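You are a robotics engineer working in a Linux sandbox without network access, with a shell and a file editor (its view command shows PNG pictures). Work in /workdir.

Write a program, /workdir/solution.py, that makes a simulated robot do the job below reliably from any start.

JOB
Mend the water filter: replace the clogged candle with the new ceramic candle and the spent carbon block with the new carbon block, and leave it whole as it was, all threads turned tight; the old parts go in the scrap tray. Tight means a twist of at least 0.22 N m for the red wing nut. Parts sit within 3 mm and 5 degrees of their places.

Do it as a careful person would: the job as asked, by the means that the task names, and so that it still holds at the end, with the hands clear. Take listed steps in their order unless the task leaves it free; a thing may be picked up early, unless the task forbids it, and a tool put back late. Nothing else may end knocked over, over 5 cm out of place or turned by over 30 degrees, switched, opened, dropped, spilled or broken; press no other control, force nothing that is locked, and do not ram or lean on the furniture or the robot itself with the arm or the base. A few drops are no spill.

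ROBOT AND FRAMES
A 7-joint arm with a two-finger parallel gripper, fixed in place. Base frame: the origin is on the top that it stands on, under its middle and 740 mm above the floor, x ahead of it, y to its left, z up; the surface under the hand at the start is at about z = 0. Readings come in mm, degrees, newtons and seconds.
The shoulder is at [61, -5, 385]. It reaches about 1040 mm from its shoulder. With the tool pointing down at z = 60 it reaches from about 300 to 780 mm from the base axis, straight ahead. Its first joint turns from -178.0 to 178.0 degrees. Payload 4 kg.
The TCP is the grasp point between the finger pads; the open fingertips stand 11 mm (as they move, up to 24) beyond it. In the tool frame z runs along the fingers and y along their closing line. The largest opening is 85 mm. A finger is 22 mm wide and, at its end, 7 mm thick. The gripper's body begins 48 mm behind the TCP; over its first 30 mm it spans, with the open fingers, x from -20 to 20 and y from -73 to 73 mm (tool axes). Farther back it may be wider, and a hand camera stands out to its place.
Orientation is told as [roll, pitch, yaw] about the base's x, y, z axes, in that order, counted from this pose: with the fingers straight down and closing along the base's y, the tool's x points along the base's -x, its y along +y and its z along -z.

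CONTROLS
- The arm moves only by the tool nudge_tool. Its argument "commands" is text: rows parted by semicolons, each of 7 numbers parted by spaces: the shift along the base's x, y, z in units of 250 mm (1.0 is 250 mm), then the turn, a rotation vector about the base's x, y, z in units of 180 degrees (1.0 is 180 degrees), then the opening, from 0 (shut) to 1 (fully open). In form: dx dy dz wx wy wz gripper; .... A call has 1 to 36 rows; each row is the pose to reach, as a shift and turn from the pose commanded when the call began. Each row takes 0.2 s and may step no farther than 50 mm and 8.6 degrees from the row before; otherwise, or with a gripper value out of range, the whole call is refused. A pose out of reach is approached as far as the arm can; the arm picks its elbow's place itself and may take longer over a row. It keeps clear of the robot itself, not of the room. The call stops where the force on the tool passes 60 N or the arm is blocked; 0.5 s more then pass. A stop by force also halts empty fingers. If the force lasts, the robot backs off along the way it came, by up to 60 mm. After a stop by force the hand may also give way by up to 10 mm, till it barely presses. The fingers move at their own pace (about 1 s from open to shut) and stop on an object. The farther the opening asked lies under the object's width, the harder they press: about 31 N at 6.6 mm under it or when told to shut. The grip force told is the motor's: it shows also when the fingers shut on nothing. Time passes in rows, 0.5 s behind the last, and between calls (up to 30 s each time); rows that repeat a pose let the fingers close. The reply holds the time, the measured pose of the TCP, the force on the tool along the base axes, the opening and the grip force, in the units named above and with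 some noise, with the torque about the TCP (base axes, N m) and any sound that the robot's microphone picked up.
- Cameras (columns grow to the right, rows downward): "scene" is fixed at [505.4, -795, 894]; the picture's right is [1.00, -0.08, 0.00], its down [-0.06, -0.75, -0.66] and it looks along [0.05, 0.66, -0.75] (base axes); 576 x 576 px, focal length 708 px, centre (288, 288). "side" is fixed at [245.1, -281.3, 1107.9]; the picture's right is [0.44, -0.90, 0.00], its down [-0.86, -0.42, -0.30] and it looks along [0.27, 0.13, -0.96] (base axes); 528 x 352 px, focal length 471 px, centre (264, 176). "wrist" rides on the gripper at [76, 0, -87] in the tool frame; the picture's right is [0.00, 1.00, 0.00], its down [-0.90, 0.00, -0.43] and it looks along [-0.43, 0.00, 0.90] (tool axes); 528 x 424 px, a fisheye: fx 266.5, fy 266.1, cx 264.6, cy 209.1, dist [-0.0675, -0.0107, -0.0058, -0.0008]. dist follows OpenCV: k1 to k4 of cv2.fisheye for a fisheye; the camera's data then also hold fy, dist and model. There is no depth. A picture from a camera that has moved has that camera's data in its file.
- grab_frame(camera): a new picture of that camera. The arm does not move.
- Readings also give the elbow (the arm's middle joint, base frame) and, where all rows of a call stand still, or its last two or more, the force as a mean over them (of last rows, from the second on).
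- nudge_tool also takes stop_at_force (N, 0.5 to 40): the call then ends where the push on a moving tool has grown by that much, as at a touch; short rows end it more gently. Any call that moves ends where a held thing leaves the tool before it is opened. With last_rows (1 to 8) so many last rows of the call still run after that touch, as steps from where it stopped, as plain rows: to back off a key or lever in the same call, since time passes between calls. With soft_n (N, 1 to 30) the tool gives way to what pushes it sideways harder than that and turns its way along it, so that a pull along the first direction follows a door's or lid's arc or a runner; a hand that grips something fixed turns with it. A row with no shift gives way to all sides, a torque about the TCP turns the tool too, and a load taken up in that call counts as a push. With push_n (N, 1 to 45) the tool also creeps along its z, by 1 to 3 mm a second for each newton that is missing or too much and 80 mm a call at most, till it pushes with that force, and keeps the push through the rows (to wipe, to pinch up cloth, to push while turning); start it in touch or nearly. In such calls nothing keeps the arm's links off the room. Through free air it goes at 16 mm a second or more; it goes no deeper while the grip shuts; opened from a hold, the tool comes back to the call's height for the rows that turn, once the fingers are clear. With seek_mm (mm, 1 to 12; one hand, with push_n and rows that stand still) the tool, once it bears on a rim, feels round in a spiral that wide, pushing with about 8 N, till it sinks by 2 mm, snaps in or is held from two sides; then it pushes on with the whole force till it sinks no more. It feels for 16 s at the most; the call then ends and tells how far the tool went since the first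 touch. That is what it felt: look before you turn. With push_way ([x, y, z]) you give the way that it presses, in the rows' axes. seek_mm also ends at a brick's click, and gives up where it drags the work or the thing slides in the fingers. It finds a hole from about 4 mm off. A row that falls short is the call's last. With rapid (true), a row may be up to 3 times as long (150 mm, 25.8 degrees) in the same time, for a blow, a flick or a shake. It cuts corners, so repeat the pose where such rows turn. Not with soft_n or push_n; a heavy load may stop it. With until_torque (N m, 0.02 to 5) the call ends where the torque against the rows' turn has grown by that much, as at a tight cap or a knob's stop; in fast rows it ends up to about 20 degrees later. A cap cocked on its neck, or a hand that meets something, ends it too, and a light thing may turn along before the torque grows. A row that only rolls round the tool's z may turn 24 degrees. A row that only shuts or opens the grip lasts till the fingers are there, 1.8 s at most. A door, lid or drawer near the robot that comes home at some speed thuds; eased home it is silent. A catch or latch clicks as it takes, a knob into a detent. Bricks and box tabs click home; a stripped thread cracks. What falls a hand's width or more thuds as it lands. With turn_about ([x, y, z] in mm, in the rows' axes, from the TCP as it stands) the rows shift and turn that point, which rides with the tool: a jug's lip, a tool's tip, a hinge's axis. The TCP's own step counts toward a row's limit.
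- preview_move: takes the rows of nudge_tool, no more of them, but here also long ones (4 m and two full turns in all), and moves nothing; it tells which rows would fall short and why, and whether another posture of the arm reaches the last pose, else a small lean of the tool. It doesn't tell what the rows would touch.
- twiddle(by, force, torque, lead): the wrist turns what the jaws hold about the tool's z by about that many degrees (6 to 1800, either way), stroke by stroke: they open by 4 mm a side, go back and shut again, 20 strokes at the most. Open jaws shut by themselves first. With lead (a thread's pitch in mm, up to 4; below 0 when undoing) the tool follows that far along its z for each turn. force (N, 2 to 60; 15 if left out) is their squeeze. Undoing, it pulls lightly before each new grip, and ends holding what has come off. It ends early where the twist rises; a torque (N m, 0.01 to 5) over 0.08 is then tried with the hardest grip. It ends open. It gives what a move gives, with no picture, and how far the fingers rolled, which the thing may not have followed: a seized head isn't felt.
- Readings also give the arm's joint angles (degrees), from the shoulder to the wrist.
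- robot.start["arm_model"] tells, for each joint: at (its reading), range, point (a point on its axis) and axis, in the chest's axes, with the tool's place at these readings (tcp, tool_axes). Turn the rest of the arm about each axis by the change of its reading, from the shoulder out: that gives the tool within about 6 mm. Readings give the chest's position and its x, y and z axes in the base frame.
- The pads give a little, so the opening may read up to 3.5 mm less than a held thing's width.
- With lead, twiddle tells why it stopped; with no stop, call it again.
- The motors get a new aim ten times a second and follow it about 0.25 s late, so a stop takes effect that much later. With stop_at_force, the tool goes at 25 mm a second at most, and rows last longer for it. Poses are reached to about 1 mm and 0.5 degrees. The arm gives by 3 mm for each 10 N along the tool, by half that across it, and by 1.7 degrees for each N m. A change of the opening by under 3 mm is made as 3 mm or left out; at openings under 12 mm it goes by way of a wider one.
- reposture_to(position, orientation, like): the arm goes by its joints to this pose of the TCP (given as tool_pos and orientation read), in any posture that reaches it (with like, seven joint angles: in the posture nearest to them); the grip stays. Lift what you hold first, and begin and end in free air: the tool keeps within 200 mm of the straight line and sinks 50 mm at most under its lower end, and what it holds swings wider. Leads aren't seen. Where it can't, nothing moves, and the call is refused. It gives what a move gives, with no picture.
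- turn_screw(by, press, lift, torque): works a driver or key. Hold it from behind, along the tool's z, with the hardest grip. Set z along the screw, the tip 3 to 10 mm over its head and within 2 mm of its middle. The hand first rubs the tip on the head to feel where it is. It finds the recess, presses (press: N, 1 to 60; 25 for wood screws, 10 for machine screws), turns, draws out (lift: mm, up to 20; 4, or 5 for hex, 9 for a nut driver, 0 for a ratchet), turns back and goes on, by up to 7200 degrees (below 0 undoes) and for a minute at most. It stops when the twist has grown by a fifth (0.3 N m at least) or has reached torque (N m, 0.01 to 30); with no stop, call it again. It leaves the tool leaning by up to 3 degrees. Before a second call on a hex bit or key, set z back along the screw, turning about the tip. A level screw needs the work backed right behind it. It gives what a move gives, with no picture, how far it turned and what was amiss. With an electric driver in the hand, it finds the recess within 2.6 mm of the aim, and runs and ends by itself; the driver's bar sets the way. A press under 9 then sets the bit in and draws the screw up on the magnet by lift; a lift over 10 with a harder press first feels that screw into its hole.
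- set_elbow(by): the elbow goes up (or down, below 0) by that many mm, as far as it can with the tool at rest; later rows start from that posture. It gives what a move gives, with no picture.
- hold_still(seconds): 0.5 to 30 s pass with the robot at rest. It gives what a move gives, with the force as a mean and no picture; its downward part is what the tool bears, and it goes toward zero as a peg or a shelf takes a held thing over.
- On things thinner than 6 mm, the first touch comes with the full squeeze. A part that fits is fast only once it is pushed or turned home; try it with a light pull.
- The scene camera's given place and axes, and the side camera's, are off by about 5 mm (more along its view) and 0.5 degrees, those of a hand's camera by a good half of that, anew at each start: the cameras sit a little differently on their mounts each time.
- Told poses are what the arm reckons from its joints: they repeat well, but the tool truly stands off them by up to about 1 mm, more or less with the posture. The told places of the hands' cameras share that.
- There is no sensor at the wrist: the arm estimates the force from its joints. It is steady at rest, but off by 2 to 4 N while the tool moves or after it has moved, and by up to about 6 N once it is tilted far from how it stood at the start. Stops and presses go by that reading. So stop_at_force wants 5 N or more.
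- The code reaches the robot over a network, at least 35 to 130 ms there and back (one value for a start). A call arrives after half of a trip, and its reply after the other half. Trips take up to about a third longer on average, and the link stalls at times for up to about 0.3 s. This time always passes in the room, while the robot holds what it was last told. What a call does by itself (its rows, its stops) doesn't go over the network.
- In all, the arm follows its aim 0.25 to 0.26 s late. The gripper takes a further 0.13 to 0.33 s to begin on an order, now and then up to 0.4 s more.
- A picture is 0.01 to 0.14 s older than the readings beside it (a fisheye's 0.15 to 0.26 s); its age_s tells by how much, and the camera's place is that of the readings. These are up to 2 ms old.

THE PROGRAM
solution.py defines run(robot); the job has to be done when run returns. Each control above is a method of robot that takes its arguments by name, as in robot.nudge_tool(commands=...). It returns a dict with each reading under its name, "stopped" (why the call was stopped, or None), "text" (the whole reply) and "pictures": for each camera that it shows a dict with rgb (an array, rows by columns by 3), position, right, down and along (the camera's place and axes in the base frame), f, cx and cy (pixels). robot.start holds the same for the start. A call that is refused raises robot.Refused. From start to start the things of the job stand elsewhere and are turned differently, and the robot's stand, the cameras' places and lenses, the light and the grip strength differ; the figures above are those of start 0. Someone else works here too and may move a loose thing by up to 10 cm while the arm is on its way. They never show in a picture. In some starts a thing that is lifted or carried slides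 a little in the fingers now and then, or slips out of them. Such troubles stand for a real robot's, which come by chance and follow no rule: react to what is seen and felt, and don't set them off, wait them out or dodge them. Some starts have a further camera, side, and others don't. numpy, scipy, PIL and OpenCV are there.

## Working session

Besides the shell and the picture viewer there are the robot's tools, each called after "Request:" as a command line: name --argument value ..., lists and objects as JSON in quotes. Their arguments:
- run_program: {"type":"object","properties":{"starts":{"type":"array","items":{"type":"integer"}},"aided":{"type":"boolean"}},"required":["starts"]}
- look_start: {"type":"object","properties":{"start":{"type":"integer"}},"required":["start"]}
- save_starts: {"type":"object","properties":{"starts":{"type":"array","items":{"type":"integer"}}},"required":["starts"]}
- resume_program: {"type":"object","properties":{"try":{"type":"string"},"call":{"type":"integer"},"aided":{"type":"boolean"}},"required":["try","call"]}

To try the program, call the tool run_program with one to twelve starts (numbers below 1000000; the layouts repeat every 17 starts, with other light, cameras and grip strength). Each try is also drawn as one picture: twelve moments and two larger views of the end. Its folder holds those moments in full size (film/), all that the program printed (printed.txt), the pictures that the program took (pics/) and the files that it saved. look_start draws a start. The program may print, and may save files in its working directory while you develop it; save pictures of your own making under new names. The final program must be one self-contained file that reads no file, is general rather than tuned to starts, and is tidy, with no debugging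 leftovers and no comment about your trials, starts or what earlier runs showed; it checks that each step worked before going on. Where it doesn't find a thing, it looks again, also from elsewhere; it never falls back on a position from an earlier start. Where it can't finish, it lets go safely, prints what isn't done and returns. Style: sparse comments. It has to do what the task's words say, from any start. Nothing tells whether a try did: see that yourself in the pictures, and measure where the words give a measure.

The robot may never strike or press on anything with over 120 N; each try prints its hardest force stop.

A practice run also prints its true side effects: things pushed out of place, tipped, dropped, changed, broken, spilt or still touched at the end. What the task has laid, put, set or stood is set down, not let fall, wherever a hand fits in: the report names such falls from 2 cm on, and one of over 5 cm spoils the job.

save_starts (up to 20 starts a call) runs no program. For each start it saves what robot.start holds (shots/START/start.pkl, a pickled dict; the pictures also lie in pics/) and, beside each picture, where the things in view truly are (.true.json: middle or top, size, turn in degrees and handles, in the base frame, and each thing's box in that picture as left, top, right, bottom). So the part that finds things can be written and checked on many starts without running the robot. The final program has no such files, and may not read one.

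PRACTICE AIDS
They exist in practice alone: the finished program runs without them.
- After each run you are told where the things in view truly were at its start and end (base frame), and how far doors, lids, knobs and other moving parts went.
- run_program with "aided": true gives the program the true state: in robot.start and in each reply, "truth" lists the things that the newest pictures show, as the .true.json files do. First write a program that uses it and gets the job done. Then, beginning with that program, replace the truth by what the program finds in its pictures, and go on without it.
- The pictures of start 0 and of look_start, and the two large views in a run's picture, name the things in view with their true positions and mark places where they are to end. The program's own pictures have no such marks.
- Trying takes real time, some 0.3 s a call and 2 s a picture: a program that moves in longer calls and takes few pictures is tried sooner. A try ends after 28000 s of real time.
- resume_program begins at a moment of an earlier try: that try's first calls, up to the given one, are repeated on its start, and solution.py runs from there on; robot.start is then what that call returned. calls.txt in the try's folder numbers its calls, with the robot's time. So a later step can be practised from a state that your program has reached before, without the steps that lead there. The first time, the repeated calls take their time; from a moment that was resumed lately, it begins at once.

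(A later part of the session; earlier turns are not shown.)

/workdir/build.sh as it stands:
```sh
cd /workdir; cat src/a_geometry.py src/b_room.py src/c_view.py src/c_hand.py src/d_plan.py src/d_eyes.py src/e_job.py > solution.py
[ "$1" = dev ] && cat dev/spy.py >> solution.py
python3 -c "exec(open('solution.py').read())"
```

```bash
cd /workdir; cat src/c_view.py; cat dev/spy.py dev/t_find.py
```

```text
# ---------------------------------------------------------------- pictures

EDGE_WAYS = 12


def ramp(x, low, high):
    return np.clip((x - low) / (high - low), 0, 1)


def blur(image, sigma):
    return cv2.GaussianBlur(image, (0, 0), sigma)


def pick_out(image, at):
    """Values of a picture at any array of pixel places; zero outside it."""
    return map_coordinates(image, [at[..., 1], at[..., 0]], order=1, output=float)


def as_bytes(shares):
    return np.round(255 * shares).astype(np.uint8)


def colour_maps(rgb):
    """How much each pixel looks like each material. Colours are told relative to the table's wood."""
    r, g, b = np.moveaxis(blur(rgb, 0.7) + 4, -1, 0)
    red, yellow = np.log(r / g), np.log(g / b)
    likely = (red > 0.17) & (red < 0.45) & (yellow > 0.33) & (yellow < 0.6) & (g > 70) & (r < 250)
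    wood = [np.median(c[likely]) for c in (red, yellow, g)] if likely.sum() > 500 else [0.26, 0.44, 135.0]
    red, yellow, light = red - wood[0], yellow - wood[1], g / wood[2]
    red = np.where(r > 252, np.maximum(red, np.minimum(0.6 * yellow + 0.08, 0)), red)
    grey = ramp(red, -0.45, -0.35) * ramp(yellow, -0.65, -0.55)
    return {
        "wood": ramp(np.abs(red), 0.11, 0.07) * ramp(np.abs(yellow), 0.15, 0.09) * ramp(light, 0.38, 0.5),
        "pale": ramp(red + yellow, -0.12, -0.25) * grey * ramp(light, 0.6, 0.8),
        "grey": ramp(red + yellow, -0.08, -0.2) * grey * ramp(light, 0.25, 0.4),
        "dark": ramp(light, 0.55, 0.38) * ramp(red, 0.2, 0.1) * grey,
        "brown": ramp(light, 0.85, 0.65) * ramp(red, 0.02, 0.1) * ramp(red, 0.6, 0.45) * ramp(yellow, -0.25, -0.15),
        "blue": ramp(yellow, -0.45, -0.62) * ramp(red, -0.25, -0.4),
        "green": ramp(red, -0.35, -0.5) * ramp(yellow, -0.4, -0.25),
        "red": ramp(red - 0.6 * yellow, 0.4, 0.6) * ramp(red, 0.3, 0.45),
        "orange": ramp(red, 0.17, 0.3) * ramp(yellow, -0.08, 0.02) * ramp(light, 0.25, 0.35)}


def edge_maps(rgb):
    """Two maps of squared gradients, which together tell the strength of edges in any direction."""
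    image = blur(rgb, 0.8)
    grey = image.mean(axis=2, keepdims=True)
    image = np.dstack([grey, 1.6 * (image - grey)])
    gain = 160 / (blur(grey[..., 0], 3) + 30)
    gx, gy = (gain[..., None] * cv2.Scharr(image, -1, dx, 1 - dx, scale=1 / 32) for dx in (1, 0))
    return (gx * gx - gy * gy).sum(axis=2), 2 * (gx * gy).sum(axis=2)


def edge_strength(gradients, nx, ny):
    return np.sqrt(np.maximum(gradients[0] * (nx * nx - ny * ny) + gradients[1] * (2 * nx * ny), 0))


def way_of(normals):
    return np.round(np.arctan2(normals[..., 1], normals[..., 0]) * EDGE_WAYS / np.pi).astype(int) % EDGE_WAYS


def firm(edge):
    return ramp(edge, 1.5, 7.0)


class View:
    """A picture with its camera, taken with the tool at a pose and its fingers at a gap."""

    def __init__(self, picture, tool, gap, mount=np.eye(4)):
        self.lens, self.fixed = picture, "dist" not in picture
        balls = hand_balls(gap)
        balls = balls if self.fixed else balls[balls[:, 2] > -80]
        self.hand = np.column_stack([apply(tool, balls[:, :3]), balls[:, 3] + 1.5])
        self.told = shift(*picture["position"])
        axes = np.column_stack([picture["right"], picture["down"], picture["along"]])
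        self.told[:3, :3] = Rotation.from_matrix(axes).as_matrix()
        self.mount(mount)
        rgb = np.asarray(picture["rgb"], np.float32)
        self.maps = {name: as_bytes(shares) for name, shares in colour_maps(rgb).items()}
        self.gradients = edge_maps(rgb)
        edges = (firm(edge_strength(self.gradients, nx, ny)) for nx, ny, _ in circle(1, 0, sides=2 * EDGE_WAYS).tolist()[:EDGE_WAYS])
        self.wide_edges = np.array([as_bytes(blur(cv2.dilate(edge, disc(1)), 1.0)) for edge in edges])
        self.lit = np.ones(rgb.shape[:2], np.uint8)
        if not self.fixed:
            v, u = np.indices(rgb.shape[:2])
            self.lit *= np.hypot(u - picture["cx"], v - picture["cy"]) < 0.94 * picture["f"]
        self.unhidden = self.lit.copy()
        sizes = 1.15 * picture["f"] * self.hand[:, 3] / norm(self.hand[:, :3] - self.position)
        for (u, v), size in zip(np.clip(self.project(self.hand[:, :3]), -1e4, 1e4), sizes):
            cv2.circle(self.unhidden, (int(u), int(v)), int(size) + 2, 0, -1)

    def mount(self, offset):
        """Set how far the hand's camera stands off its told pose."""
        self.camera = self.told if self.fixed else self.told @ offset
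        self.position = self.camera[:3, 3]

    def project(self, points, nudge=np.eye(4)):
        lens = self.lens
        x, y, z = np.moveaxis(apply(inv(self.camera @ nudge), points), -1, 0)
        if self.fixed:
            scale = 1 / np.maximum(z, 1e-3)
        else:
            r = np.maximum(np.hypot(x, y), 1e-9)
            t = np.minimum(np.arctan2(r, z), 1.35)
            scale = t * np.polyval([*lens["dist"][::-1], 1], t * t) / r
        return np.stack([lens["cx"] + lens["f"] * scale * x, lens["cy"] + lens.get("fy", lens["f"]) * scale * y], axis=-1)

    def sample(self, name, points):
        return pick_out(self.maps[name], self.project(points)) / 255

    def uncovered(self, things):
        """The pixels that show neither the hand nor one of some things."""
        mask = np.ones_like(self.unhidden)
        for thing in things:
            at = np.clip(self.project(apply(thing.pose, thing.edges["point"])), -1e4, 1e4)
            cv2.fillConvexPoly(mask, cv2.convexHull(at.astype(np.int32)), 0)
        return cv2.erode(mask, disc(2)) * self.unhidden

    def sees(self, points, screens):
        """Which points lie in the picture, hidden neither by the hand nor by screens: (thing, pose, margin)."""
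        rays, far = unit(self.position - points), norm(self.position - points)
        seen = pick_out(self.lit, self.project(points)) > 0.99
        to_balls = self.hand[:, :3] - points[:, None]
        along = np.clip(np.einsum("nbi,ni->nb", to_balls, rays), 0, None)
        seen &= np.all(norm(to_balls - along[..., None] * rays[:, None]) > self.hand[:, 3], axis=1)
        steps = np.minimum(np.arange(4.0, 260.0, 6.0), far[:, None])
        way = (points[:, None] + steps[..., None] * rays[:, None]).reshape(-1, 3)
        for thing, pose, margin in screens:
            seen &= distance_to(thing.screen, apply(inv(pose), way)).reshape(steps.shape).min(axis=1) > margin
        return seen


# ---------------------------------------------------------------- fitting outlines

def nudge(step):
    """A small motion from three shifts and three turns."""
    T = shift(*step[:3])
    T[:3, :3] = Rotation.from_rotvec(step[3:], degrees=True).as_matrix()
    return T


class Outline:
    """The edges that a thing at a pose shows in a view."""

    def __init__(self, view, thing, pose, others):
        edges = thing.edges
        eye = apply(inv(pose), view.position) - edges["point"]
        front = np.einsum("nfi,ni->nf", edges["faces"], eye) > 0
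        edges = edges[(front[:, 0] != front[:, 1]) | (edges["marked"] & front[:, 0])]
        screens = [(thing, pose, -2.5)] + [(other, other.pose, 0.5) for other in others]
        edges = edges[view.sees(apply(pose, edges["point"]), screens)]
        self.view, self.points, self.tangents, self.colours = view, edges["point"], edges["tangent"], edges["colour"]

    def pixels(self, poses):
        """Places and normals in the picture, for one pose or a stack of them."""
        axes = np.swapaxes(poses[..., :3, :3], -1, -2)
        points = self.points @ axes + poses[..., None, :3, 3]
        at = self.view.project(points)
        along = unit(self.view.project(points + self.tangents @ axes) - at)
        return at, np.stack([-along[..., 1], along[..., 0]], axis=-1)

    def tint(self, at, normals):
        """How well the colour beside each place suits its edge."""
        suits = np.ones(at.shape[:-1])
        for name in set(self.colours) - {"any"}:
            mine, image = self.colours == name, self.view.maps[name]
            a, b = (pick_out(image, at[..., mine, :] + side * normals[..., mine, :]) / 255 for side in (-2.2, 2.2))
            suits[..., mine] = 0.25 + 0.75 * np.maximum(a, b) * (1 - 0.6 * np.minimum(a, b))
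        return suits

    def support(self, poses):
        """For each pose, how much of the outline lies on edges of the right colour."""
        at, normals = self.pixels(poses)
        maps = self.view.wide_edges
        u, v = (np.clip(np.round(at[..., k]).astype(int), 0, maps.shape[2 - k] - 1) for k in (0, 1))
        return (maps[way_of(normals), v, u] * self.tint(at, normals)).sum(axis=-1) / 255

    def match(self, pose, reach):
        """The likeliest edge across each point: its place, its normal and its weight."""
        at, normals = self.pixels(pose)
        steps = np.arange(-2.5 * reach - 1, 2.5 * reach + 1.01, 0.5)
        places = at + steps[:, None, None] * normals
        edge = edge_strength([pick_out(image, places) for image in self.view.gradients], *normals.T)
        before, here, after = edge[:-2], edge[1:-1], edge[2:]
        weight = (here >= before) * (here > after) * firm(here) * (here / (here + 5)) ** 0.5
        weight = weight * self.tint(places[1:-1], np.broadcast_to(normals, places[1:-1].shape))
        best = np.argmax(weight * np.exp(-0.5 * (steps[1:-1, None] / reach) ** 2), axis=0), np.arange(len(at))
        bend = np.minimum(before[best] - 2 * here[best] + after[best], -1e-6)
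        offset = steps[1:-1][best[0]] + np.clip(0.25 * (before[best] - after[best]) / bend, -0.5, 0.5)
        return at + offset[:, None] * normals, normals, weight[best]


def fit(views, thing, pose, others, frame, slack, mount_slack=np.zeros(6), reaches=(3, 2, 1.5, 1.2, 1.2)):
    """Pull a pose onto the edges in the views.

    slack tells how far it may be off in each of the six ways of frame; mount_slack the same for the camera.
    Returns the pose, the camera's motion and the share of the outline that was found, in its weakest direction.
    """
    slack = np.concatenate([slack, mount_slack])
    ways, step = np.diag(slack)[slack > 0], np.zeros(np.count_nonzero(slack))

    def state(step):
        move = step @ ways
        return frame @ nudge(move[:6]) @ inv(frame) @ pose, nudge(move[6:])

    for reach in reaches:
        now, camera = state(step)
        moved = [copy.copy(view) for view in views]
        for view in moved:
            view.mount(inv(view.told) @ view.camera @ camera)
        outlines = [Outline(view, thing, now, others) for view in moved]
        found = [(o, *o.match(now, reach)) for o in outlines if len(o.points)]
        if not found:
            return pose, np.eye(4), 0.0

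        def misses(step):
            T, C = state(step)
            return np.concatenate([((o.view.project(apply(T, o.points), inv(camera) @ C) - at) * normals).sum(axis=1)
                                   for o, at, normals, _ in found])

        miss, trust = misses(step), np.concatenate([weight for *_, weight in found])
        J = np.column_stack([(misses(step + 0.01 * d) - miss) / 0.01 for d in np.eye(len(step))])
        left = miss
        for scale in (reach, 0.6 * reach, 0.5 * reach):
            weight = trust / (1 + (left / scale) ** 2)
            change = -np.linalg.solve(J.T * weight @ J + np.eye(len(step)), J.T * weight @ miss + step)
            left = miss + J @ change
        step = step + change
    across = (np.concatenate([normals for _, _, normals, _ in found]) @ circle(1, 0)[:18, :2].T) ** 4
    return (*state(step), np.min(trust * np.exp(-(left / 1.5) ** 2) @ across / (across.sum(axis=0) + 1)))


# ---------------------------------------------------------------- searching

SEARCH_CELL = 5.0


def marks_at(thing, pose):
    """Where which colour speaks for or against a thing at a pose: (colour, point, weight)."""
    ways = circle(1, 0, sides=12)
    outline = apply(pose, thing.edges["point"]) * (1, 1, 0)
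    ring = outline[np.argmax(outline @ ways.T, axis=0)] + 16 * ways
    return ([(colour, apply(pose, point), 1 / len(thing.marks)) for colour, point in thing.marks]
            + [(thing.marks[0][0], point, -0.8 / len(ring)) for point in ring] + [("wood", point, 0.2 / len(ring)) for point in ring])


def colour_search(views, thing, known, toll):
    """For each way of lying, the poses on the table where the colours suit a thing best, less a toll by place."""
    grid = np.moveaxis(np.mgrid[-550:1150:SEARCH_CELL, -1050:1050:SEARCH_CELL, :1][..., 0], 0, -1)
    masks = [view.uncovered(known) for view in views]

    @functools.cache
    def plane(colour, z):
        sums = np.zeros(grid.shape[:2] + (2,), np.float32)
        for view, mask in zip(views, masks):
            at = cv2.resize(view.project(grid[:-1:2, :-1:2] + (SEARCH_CELL / 2, SEARCH_CELL / 2, z)), grid.shape[1::-1])
            sums += cv2.remap(np.dstack([view.maps[colour] * mask, 255 * mask]), np.float32(at), None, cv2.INTER_LINEAR)
        return sums[..., 0] / (sums[..., 1] + 100)

    def score(pose):
        cells = [(colour, np.round(point / SEARCH_CELL).astype(int), weight) for colour, point, weight in marks_at(thing, pose)]
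        return sum(weight * np.roll(plane(colour, z * SEARCH_CELL), (-i, -j), (0, 1)) for colour, (i, j, z), weight in cells).ravel()

    points, found = grid.reshape(-1, 3), []
    tolls = toll(points)
    for rest in thing.rests():
        turns = [0] if thing.is_round and lean(rest) < 20 else range(0, 360, 10)
        scores = np.array([score(rz(a) @ rest) for a in turns])
        cost = tolls - scores.max(axis=0)
        found += [shift(*points[i]) @ rz(turns[np.argmax(scores[:, i])]) @ rest for i in lowest_apart(cost, points, 35, 6)]
    return found


def colour_share(views, thing, pose, others):
    """How well the marks of a thing that are in sight show their colours."""
    colours, points = zip(*thing.marks)
    points, screens = apply(pose, points), [(other, other.pose, 0.5) for other in others]
    values = [view.sample(colours[k], points[k:k + 1])[0] for view in views for k in np.flatnonzero(view.sees(points, screens))]
    return np.mean(values) if values else 0.0


def align(views, thing, pose, others, frame, ways, slack):
    """Try poses on a grid along some of the six ways of frame, and fit the best. Returns it and its share."""
    step = max(min(norm(view.position - thing.middle(pose)) for view in views) / 130, 1.2)
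    size = norm(apply(inv(frame) @ pose, thing.edges["point"])).max()
    grids = [[0] if way not in ways else step * np.arange(-6, 7) if way < 3 else np.degrees(step / size) * np.arange(-4, 5)
             for way in range(6)]
    moves = np.array(list(itertools.product(*grids)), float)
    trials = np.tile(np.eye(4), (len(moves), 1, 1))
    trials[:, :3, :3], trials[:, :3, 3] = Rotation.from_rotvec(moves[:, 3:], degrees=True).as_matrix(), moves[:, :3]
    trials = frame @ trials @ inv(frame) @ pose
    support = sum(Outline(view, thing, pose, others).support(trials) for view in views)
    best = trials[np.argmax((support + 1) * (1 - 0.01 * norm(moves[:, :3]) / step))]
    pose, _, share = fit(views, thing, best, others, best @ inv(pose) @ frame, slack)
    return pose, share


def align_flat(views, thing, pose, others):
    """Align a thing that rests on something level."""
    turns = not (thing.is_round and lean(pose) < 20)
    return align(views, thing, pose, others, shift(*thing.middle(pose)), (0, 1, 5) if turns else (0, 1), [3, 3, 0, 0, 0, 4 * turns])


def flipped(thing, pose):
    """The pose turned end for end."""
    middle = shift(*thing.middle(pose))
    return middle @ rz(180) @ inv(middle) @ pose


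def rate(views, room, thing, pose):
    """Align a resting thing. Returns how well it then suits the views, and its pose."""
    others, twin = room.things([thing]), room.twins.get(thing)
    pose, share = align_flat(views, thing, pose, others)
    if twin in others and twin.distance(thing.middle(pose)[None])[0] < 0:
        return 0.0, pose
    return share * ramp(colour_share(views, thing, pose, others), 0, 0.2), pose


def best_of(rated):
    return max(rated, key=lambda item: item[0])


def rate_held(views, room, part, tool):
    """Align a part between the pads, where it may have slid down or swivelled. Returns its share and its pose."""
    others, spin = room.things([part]), 0 if part.is_round else 3
    frame = tool @ shift(z=part.grip_reach) @ ry(bearing(-tool[2, [2, 0]]))
    starts = [shift(*frame[:3, 2] * slide) @ part.pose @ rz(angle) for slide in part.slides for angle in part.spins]
    fits = [align(views, part, T, others, frame, (0, 2), [2, 0.5, 4, 0, 0, spin]) for T in starts]
    pose, share = max(fits, key=lambda found: found[1] - 0.003 * norm((found[0] - part.pose)[:3, 3]))
    swivelled, better = align(views, part, pose, others, frame, (0, 2, 4), [2, 0.5, 4, 0, 2, spin])
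    return (better, swivelled) if better > share + 0.1 else (share, pose)


def guesses(views, room, thing):
    """The likeliest poses of a thing anywhere on the table, in the tray or in the filter, the best first."""
    others, is_part = room.things([thing]), thing in room.parts
    views = [view for view in views if not (is_part and view.fixed)]
    if not views:
        return []

    def toll(points):
        away = 0 if thing.pose is None else norm((points - thing.middle())[..., :2])
        return 0.6 * is_part * ramp(map_value(room.to_edge, points), 20, -50) + 0.2 * ramp(away, 120, 500)

    def taken(points):
        return np.min([other.distance(points + (0, 0, 20)) for other in others], axis=0) < 5

    poses = colour_search(views, thing, room.things([thing, room.stand, room.tray]), lambda points: toll(points) + taken(points))
    poses += [flipped(thing, T) for T in poses if lean(T) > 45]
    if thing.pose is not None:
        poses.append(shift(*thing.pose[:2, 3]) @ rz(bearing(thing.pose[:2, 0])))
    if is_part:
        poses = [up(T, TRAY_FLOOR * (room.holder(thing.middle(T)) is room.tray)) for T in poses] + room.perches(thing)
    rated = [rate(views, room, thing, T) for T in poses]
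    worth = [rating * (0.5 + colour_share(views, thing, T, others)) * (1 - toll(thing.middle(T)[None])[0]) for rating, T in rated]
    cost = np.where(np.greater(worth, 0.05), np.negative(worth), np.inf)
    return [rated[i][1] for i in lowest_apart(cost, np.array([thing.middle(T) for _, T in rated]), 15, 3)]


# ================= development only =================
import json, time
NAMES = {"wing nut": "red wing nut", "clamp bar": "clamp bar", "candle's bell": "filter bell", "carbon block's bell": "filter bell",
         "clogged candle": "clogged candle", "spent carbon block": "spent carbon block", "new candle": "new ceramic candle", "new carbon block": "new carbon block",
         "scrap tray": "twin scrap"}
STATE = dict(truth=[], calls=0, clock=0, depth=0, tag="", t0=time.time())

class Spy:
    def __init__(self, robot):
        self._r = robot
        self.start, self.Refused = robot.start, robot.Refused
        self.f = open("calls.log", "w")
    def __getattr__(self, name):
        def call(**kw):
            try:
                o = getattr(self._r, name)(**kw)
            except self.Refused as e:
                dbg("REFUSED", name, kw, e); raise
            STATE["calls"] += 1
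            if name == "grab_frame":
                STATE["truth"] = o.get("truth", [])
                job = STATE["job"]; h = job.hand
                with open("log.jsonl", "a") as f:
                    f.write(json.dumps(dict(tag=STATE["tag"], cam=kw["camera"], call=STATE["calls"], pose=h.pose.tolist(), gap=h.gap, held=h.held and h.held.name,
                                            truth=STATE["truth"], mount=job.eyes.mount.tolist(), room={t.name: t.pose.round(4).tolist() for t in job.room.things()},
                                            position=list(map(float, o["pictures"][kw["camera"]]["position"])))) + "\n")
            elif "clock" in o:
                keys = ['clock','tool_pos','orientation','force','moment','finger_gap','gripper_force']
                ex = [l for l in o['text'].split('\n') if l.split(':')[0] not in keys + ['elbow','chest position','chest axes',"joints allow a turn about the tool's z of",'joint angles','mean force', 'stops so far']]
                STATE["clock"] = o["clock"]
                self.f.write("%d %s %s j=%s %s\n" % (STATE["calls"], name[:5], ' '.join(str(o.get(k)).replace(' ','') for k in keys), [round(v) for v in o.get('joint angles', [])], '; '.join(ex))); self.f.flush()
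                if "leant" in o["text"] or "thud" in o["text"] or "crack" in o["text"]: dbg("!!", ex)
            return o
        return call

_print = print
def dbg(*a):
    with open("debug.txt", "a") as f: _print("%4d %4.0f" % (STATE["calls"], STATE["clock"]), "  " * STATE["depth"], *a, file=f)
def print(*a):
    dbg(*a); _print("[%d]" % STATE["calls"], *a)

def off_truth(thing):
    ts = [t for t in STATE["truth"] if t["name"] == NAMES.get(thing.name)]
    if not ts or thing.pose is None: return ""
    if "centre" not in ts[0]: return "err %.1f" % norm(thing.pose[:2, 3] - ts[0]["top"][:2])
    t = min(ts, key=lambda t: norm(thing.middle() - t["centre"]))
    return "err %s tilt %s/%.0f" % ((thing.middle() - t["centre"]).round(1).tolist(), t["tilt"], lean(thing.pose))

def show(v):
    if isinstance(v, Thing): return v.name
    if isinstance(v, np.ndarray): return str(v[:3, 3].round(1).tolist()) if v.shape == (4, 4) else str(v.round(1).tolist())
    if isinstance(v, (float, np.floating)): return "%.2f" % v
    if isinstance(v, (list, tuple)): return "(" + ",".join(show(x) for x in v) + ")"
    if isinstance(v, View): return "v"
    return str(v) if isinstance(v, (str, int, bool, np.bool_)) or v is None else "."

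def traced(owner, name, enter=True):
    f = getattr(owner, name)
    def g(self, *a, **k):
        if enter: dbg(name, *map(show, a))
        old, STATE["tag"] = STATE["tag"], name + " " + " ".join(x.name for x in a if isinstance(x, Thing))
        STATE["depth"] += 1
        try:
            r = f(self, *a, **k)
        finally:
            STATE["depth"] -= 1; STATE["tag"] = old
        things = [x for x in a if isinstance(x, Thing)] + ([self.hand.held] if name == "check_load" and self.hand.held else [])
        extra = [show(t.pose) + " " + off_truth(t) for t in things] if owner is Eyes else []
        if name == "check_load": extra.append("grip " + show(self.hand.grip))
        if name == "calibrate": extra.append("mount " + show(self.mount) + " base " + show(self.room.base.pose) + " %.1f nut " % bearing(self.room.base.pose[:2, 0]) + off_truth(self.room.nut))
        if name in ("turn_nut", "careful_stroke"): extra.append("nut z %.2f hand z %.2f twist %.2f gap %.1f" % (self.room.nut.pose[2, 3], self.hand.pose[2, 3], self.hand.twist, self.hand.gap))
        if owner is Eyes or not enter or r is not None: dbg("->" if enter else name, *([] if enter else map(show, a)), show(r), *extra)
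        return r
    setattr(owner, name, g)
for n in ("find", "calibrate", "examine"): traced(Eyes, n)
for n in ("check", "check_load"): traced(Eyes, n, False)
for n in ("carry", "unscrew", "tighten", "inspect", "get_clear", "set_down"): traced(Job, n)
for n in ("turn_nut", "careful_stroke", "plan", "insert"): traced(Job, n, False)
traced(Hand, "mean_twist", False)
_confirm, _rate, _guesses, _fit, _feel = Eyes.confirm, rate, guesses, fit, Hand.feel
def rate(*a):
    STATE["rated"] = _rate(*a); return STATE["rated"]
def guesses(views, room, thing):
    G = _guesses(views, room, thing); dbg("guesses", thing.name, len(views), *[show(T) + "%.0f" % lean(T) for T in G]); return G
def fit(*a, **k):
    r = _fit(*a, **k)
    if "reaches" in k: dbg("calib share %.2f" % r[2])
    return r
def confirm(self, thing, views, *a):
    before = thing.pose; r = _confirm(self, thing, views, *a)
    dbg("confirm", thing.name, r, "%.2f" % STATE["rated"][0], "shift", (STATE["rated"][1] - before)[:2, 3].round(1).tolist(), off_truth(thing)); return r
Eyes.confirm = confirm
def feel(self, target, force=7.0):
    r = _feel(self, target, force)
    if not r: dbg("feel stop %.1f above aim" % (self.pose[2, 3] - target[2, 3]))
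    return r
Hand.feel = feel
_init = Job.__init__
def init(self, robot):
    _init(self, robot); STATE["job"] = self
Job.__init__ = init
_run = run
def run(robot):
    try:
        _run(Spy(robot))
    finally:
        _print("sim %.0f s, real %.0f s" % (STATE["clock"], time.time() - STATE["t0"]))
"""t_find.py run thing idx... : replay a search"""
exec(open('/workdir/dev/vis.py').read())
def room_at(S,i):
    room=Room(); first=next(e for e in S if e['tag'].startswith('examine'))
    names={t.name:t for t in [room.base,room.tray]+room.parts}
    for k,v in first['room'].items():
        if k in names: names[k].pose=np.array(v)
    room.map_table([view_of(e,np.array(first['mount'])) for e in S[:5] if e['tag']==''])
    for k,v in S[i]['room'].items():
        if k in names: names[k].pose=np.array(v)
    return room,names
if __name__=='__main__':
    r=sys.argv[1]; S=shots(r); idx=[int(a) for a in sys.argv[3:]]
    mount=np.array(S[-1]['mount']); V=[view_of(S[i],mount) for i in idx]
    room,names=room_at(S,max(idx[-1],11)); thing=names[sys.argv[2]]
    ts=[t for e in S[idx[0]:idx[-1]+1] for t in truth_of(e,NAMES[thing.name])]
    t=min(ts,key=lambda t:norm(thing.middle()-t['centre'])); T=pose_from(t,thing); print('truth',t['centre'],t['tilt'],'last',thing.middle().round())
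    if idx[0]==0: thing.pose=None
    near=[v for v in V if not v.fixed]
    print('true rate %.2f'%rate(near,room,thing,T)[0],'share',[round(float(colour_share([v],thing,T,room.things([thing]))),2) for v in V])
    _cs=colour_search
    def colour_search(*a):
        P=_cs(*a)
        for p in P: print('  ',thing.middle(p).round(),'%.2f'%rate(near,room,thing,p)[0], '%.2f'%colour_share(V,thing,p,[]))
        return P
    print([thing.middle(p).round().tolist() for p in guesses(V,room,thing)])
    sheet([overlay(v,[(thing,T,[])],margin=25).resize((380,380)) for v in V],list(map(str,idx)),5,380)
```

```bash
cd /workdir; time python3 dev/t_find.py 022_start49 "new candle" 0 1 2 3 4 2>&1 | tail -25; time python3 dev/t_find.py 022_start49 "new candle" 0 1 2 3 4 5 6 7 8 9 2>&1 | tail -25
```

```text
Traceback (most recent call last):
  File "/workdir/dev/t_find.py", line 13, in <module>
    r=sys.argv[1]; S=shots(r); idx=[int(a) for a in sys.argv[3:]]
                     ~~~~~^^^
  File "/workdir/dev/replay.py", line 16, in shots
    out = [json.loads(l) for l in open(f'{run}/log.jsonl')]
                                  ~~~~^^^^^^^^^^^^^^^^^^^^
FileNotFoundError: [Errno 2] No such file or directory: '022_start49/log.jsonl'
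Traceback (most recent call last):
  File "/workdir/dev/t_find.py", line 13, in <module>
    r=sys.argv[1]; S=shots(r); idx=[int(a) for a in sys.argv[3:]]
                     ~~~~~^^^
  File "/workdir/dev/replay.py", line 16, in shots
    out = [json.loads(l) for l in open(f'{run}/log.jsonl')]
                                  ~~~~^^^^^^^^^^^^^^^^^^^^
FileNotFoundError: [Errno 2] No such file or directory: '022_start49/log.jsonl'
real	0m0.394s
user	0m0.548s
sys	0m0.052s

real	0m0.366s
user	0m0.549s
sys	0m0.024s
```

```bash
cd /workdir; time python3 dev/t_find.py 022_start20 "carbon block's bell" 70 71 72 73 2>&1 | tail -25
```

```text
Traceback (most recent call last):
  File "/workdir/dev/t_find.py", line 13, in <module>
    r=sys.argv[1]; S=shots(r); idx=[int(a) for a in sys.argv[3:]]
                     ~~~~~^^^
  File "/workdir/dev/replay.py", line 16, in shots
    out = [json.loads(l) for l in open(f'{run}/log.jsonl')]
                                  ~~~~^^^^^^^^^^^^^^^^^^^^
FileNotFoundError: [Errno 2] No such file or directory: '022_start20/log.jsonl'
real	0m0.356s
user	0m0.528s
sys	0m0.033s
```

```bash
cd /workdir; cat dev/replay.py dev/sheet.py; ls runs | tail -30; du -sh runs; df -h /workdir | tail -1
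```

```text
"""Load the solution's classes and a run's pictures."""
import sys, json, glob, os, pickle, time
import numpy as np
from PIL import Image
def load(build='/workdir/solution.py'):
    g = {'__name__': 'sol'}
    exec(compile(open(build).read(), build, 'exec'), g)
    return g
def picture(f):
    d = json.load(open(f.replace('.png', '.json')))
    d = {k: (np.array(v) if isinstance(v, list) else v) for k, v in d.items()}
    d['rgb'] = np.asarray(Image.open(f).convert('RGB'))
    return d
def shots(run):
    files = sorted((f for f in glob.glob(f'{run}/pics/*.png') if not os.path.basename(f).startswith('000_')), key=lambda f: int(os.path.basename(f).split('_')[0]))
    out = [json.loads(l) for l in open(f'{run}/log.jsonl')]
    for e, f in zip(out, files):
        e['file'] = f; assert e['cam'] in f, (e['cam'], f)
    return out[:len(files)]
"""sheet.py run idx... : contact sheet of logged pictures"""
import sys; sys.path.insert(0,'/workdir/dev')
from replay import *
from PIL import ImageDraw
def sheet(ims, labels, cols=5, w=396, out='/tmp/a.png'):
    h=int(w*ims[0].size[1]/ims[0].size[0])
    W=Image.new('RGB',(w*cols,h*((len(ims)+cols-1)//cols)))
    for i,(im,l) in enumerate(zip(ims,labels)):
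        im=im.resize((w,h),Image.LANCZOS); ImageDraw.Draw(im).text((3,3),l,fill=(255,255,0)); W.paste(im,(w*(i%cols),h*(i//cols)))
    W.save(out)
if __name__=='__main__':
    S=shots(sys.argv[1])
    if len(sys.argv)==2: print([(i,e['tag']) for i,e in enumerate(S) if e['tag']!='tighten'])
    else:
        idx=[int(a) for a in sys.argv[2:]]
        sheet([Image.open(S[i]['file']).convert('RGB') for i in idx],['%d %s'%(i,S[i]['tag']) for i in idx])
020_start36
020_start37
020_start38
020_start39
020_start40
020_start41
020_start42
020_start43
020_start44
020_start47
021_start34
021_start35
021_start36
021_start37
021_start38
021_start41
021_start44
021_start47
022_start20
022_start26
022_start48
022_start49
022_start50
022_start51
022_start52
022_start53
022_start54
022_start55
022_start56
022_start57
1.4G	runs
/dev/vda        252G  2.9G   79G   4% /
```

```bash
cd /workdir; time python3 dev/t_find.py runs/022_start49 "new candle" 0 1 2 3 4 2>&1 | tail -25; time python3 dev/t_find.py runs/022_start49 "new candle" 0 1 2 3 4 5 6 7 8 9 2>&1 | tail -25
```

```text
truth [252.0, -144.0, 55.0] 0 last [ 500. -332.   20.]
true rate 0.62 share [0.7, 0.0, 1.0, 0.0, 1.0]
   [ 260. -165.   54.] 0.62 0.66
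   [ 705. -580.   54.] 0.01 0.83
   [ 705. -540.   54.] 0.01 0.61
   [ 235. -140.   54.] 0.62 0.93
   [ 705. -615.   54.] 0.01 0.80
   [ 705. -655.   54.] 0.00 0.89
   [ 215. -130.   20.] 0.20 0.63
   [ 725. -575.   20.] 0.03 0.75
   [ 485. -340.   20.] 0.23 0.94
   [ 525. -385.   20.] 0.27 0.91
   [ 485. -170.   20.] 0.16 0.82
   [ 245. -155.   20.] 0.20 0.62
[[252.0, -144.0, 54.0], [533.0, -370.0, 20.0], [235.0, -131.0, 20.0]]
truth [252.0, -144.0, 55.0] 0 last [ 500. -332.   20.]
true rate 0.68 share [0.7, 0.0, 1.0, 0.0, 1.0, 1.0, 1.0, 1.0, 1.0, 0.0]
   [ 250. -165.   54.] 0.68 0.91
   [455. -45.  54.] 0.14 0.70
   [ 250. -130.   54.] 0.68 0.92
   [ 705. -540.   54.] 0.02 0.56
   [450. -80.  54.] 0.11 0.56
   [ 705. -580.   54.] 0.01 0.83
   [ 260. -125.   20.] 0.22 0.79
   [ 485. -340.   20.] 0.34 0.97
   [ 485. -170.   20.] 0.24 0.88
   [ 265. -160.   20.] 0.11 0.51
   [ 725. -560.   20.] 0.03 0.58
   [ 230. -145.   20.] 0.12 0.55
[[252.0, -145.0, 54.0], [491.0, -331.0, 20.0], [266.0, -118.0, 20.0]]
real	0m4.088s
user	0m4.375s
sys	0m0.164s

real	0m8.858s
user	0m9.109s
sys	0m0.173s
```

```bash
cd /workdir; time python3 dev/t_find.py runs/022_start20 "carbon block's bell" 70 71 72 73 2>&1 | tail -25
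```

```text
truth [423.0, -282.0, 68.0] 0 last [ 420. -280.   68.]
true rate 0.69 share [1.0, 1.0, 0.0, 0.0]
   [ 425. -280.   68.] 0.69 0.40
   [580.   0.  68.] 0.00 0.67
   [560.  30.  68.] 0.00 0.33
   [515.  40.  68.] 0.07 0.33
   [610.  30.  68.] 0.14 0.33
   [585.  55.  68.] 0.14 0.33
   [620.  50.  29.] 0.00 0.91
   [520. 100.  29.] 0.06 0.62
   [590.  75.  29.] 0.00 1.00
   [555. 100.  29.] 0.07 0.99
   [470. 135.  29.] 0.15 0.26
   [655.  30.  29.] 0.00 0.86
[[423.0, -282.0, 68.0], [471.0, 151.0, 29.0], [605.0, 31.0, 68.0]]
real	0m3.319s
user	0m3.552s
sys	0m0.196s
```

```bash
cd /workdir; sh build.sh dev; cat dev/mon.sh
```

```text
for i in $(seq 1 400); do echo "$(date +%T) $(free -m | awk 'NR==2{print $3}') $(ps -eo rss,comm --sort=-rss | awk 'NR>1&&NR<6{printf "%d:%s ",$1/1024,$2}')"; sleep 10; done > /tmp/mon.txt
```

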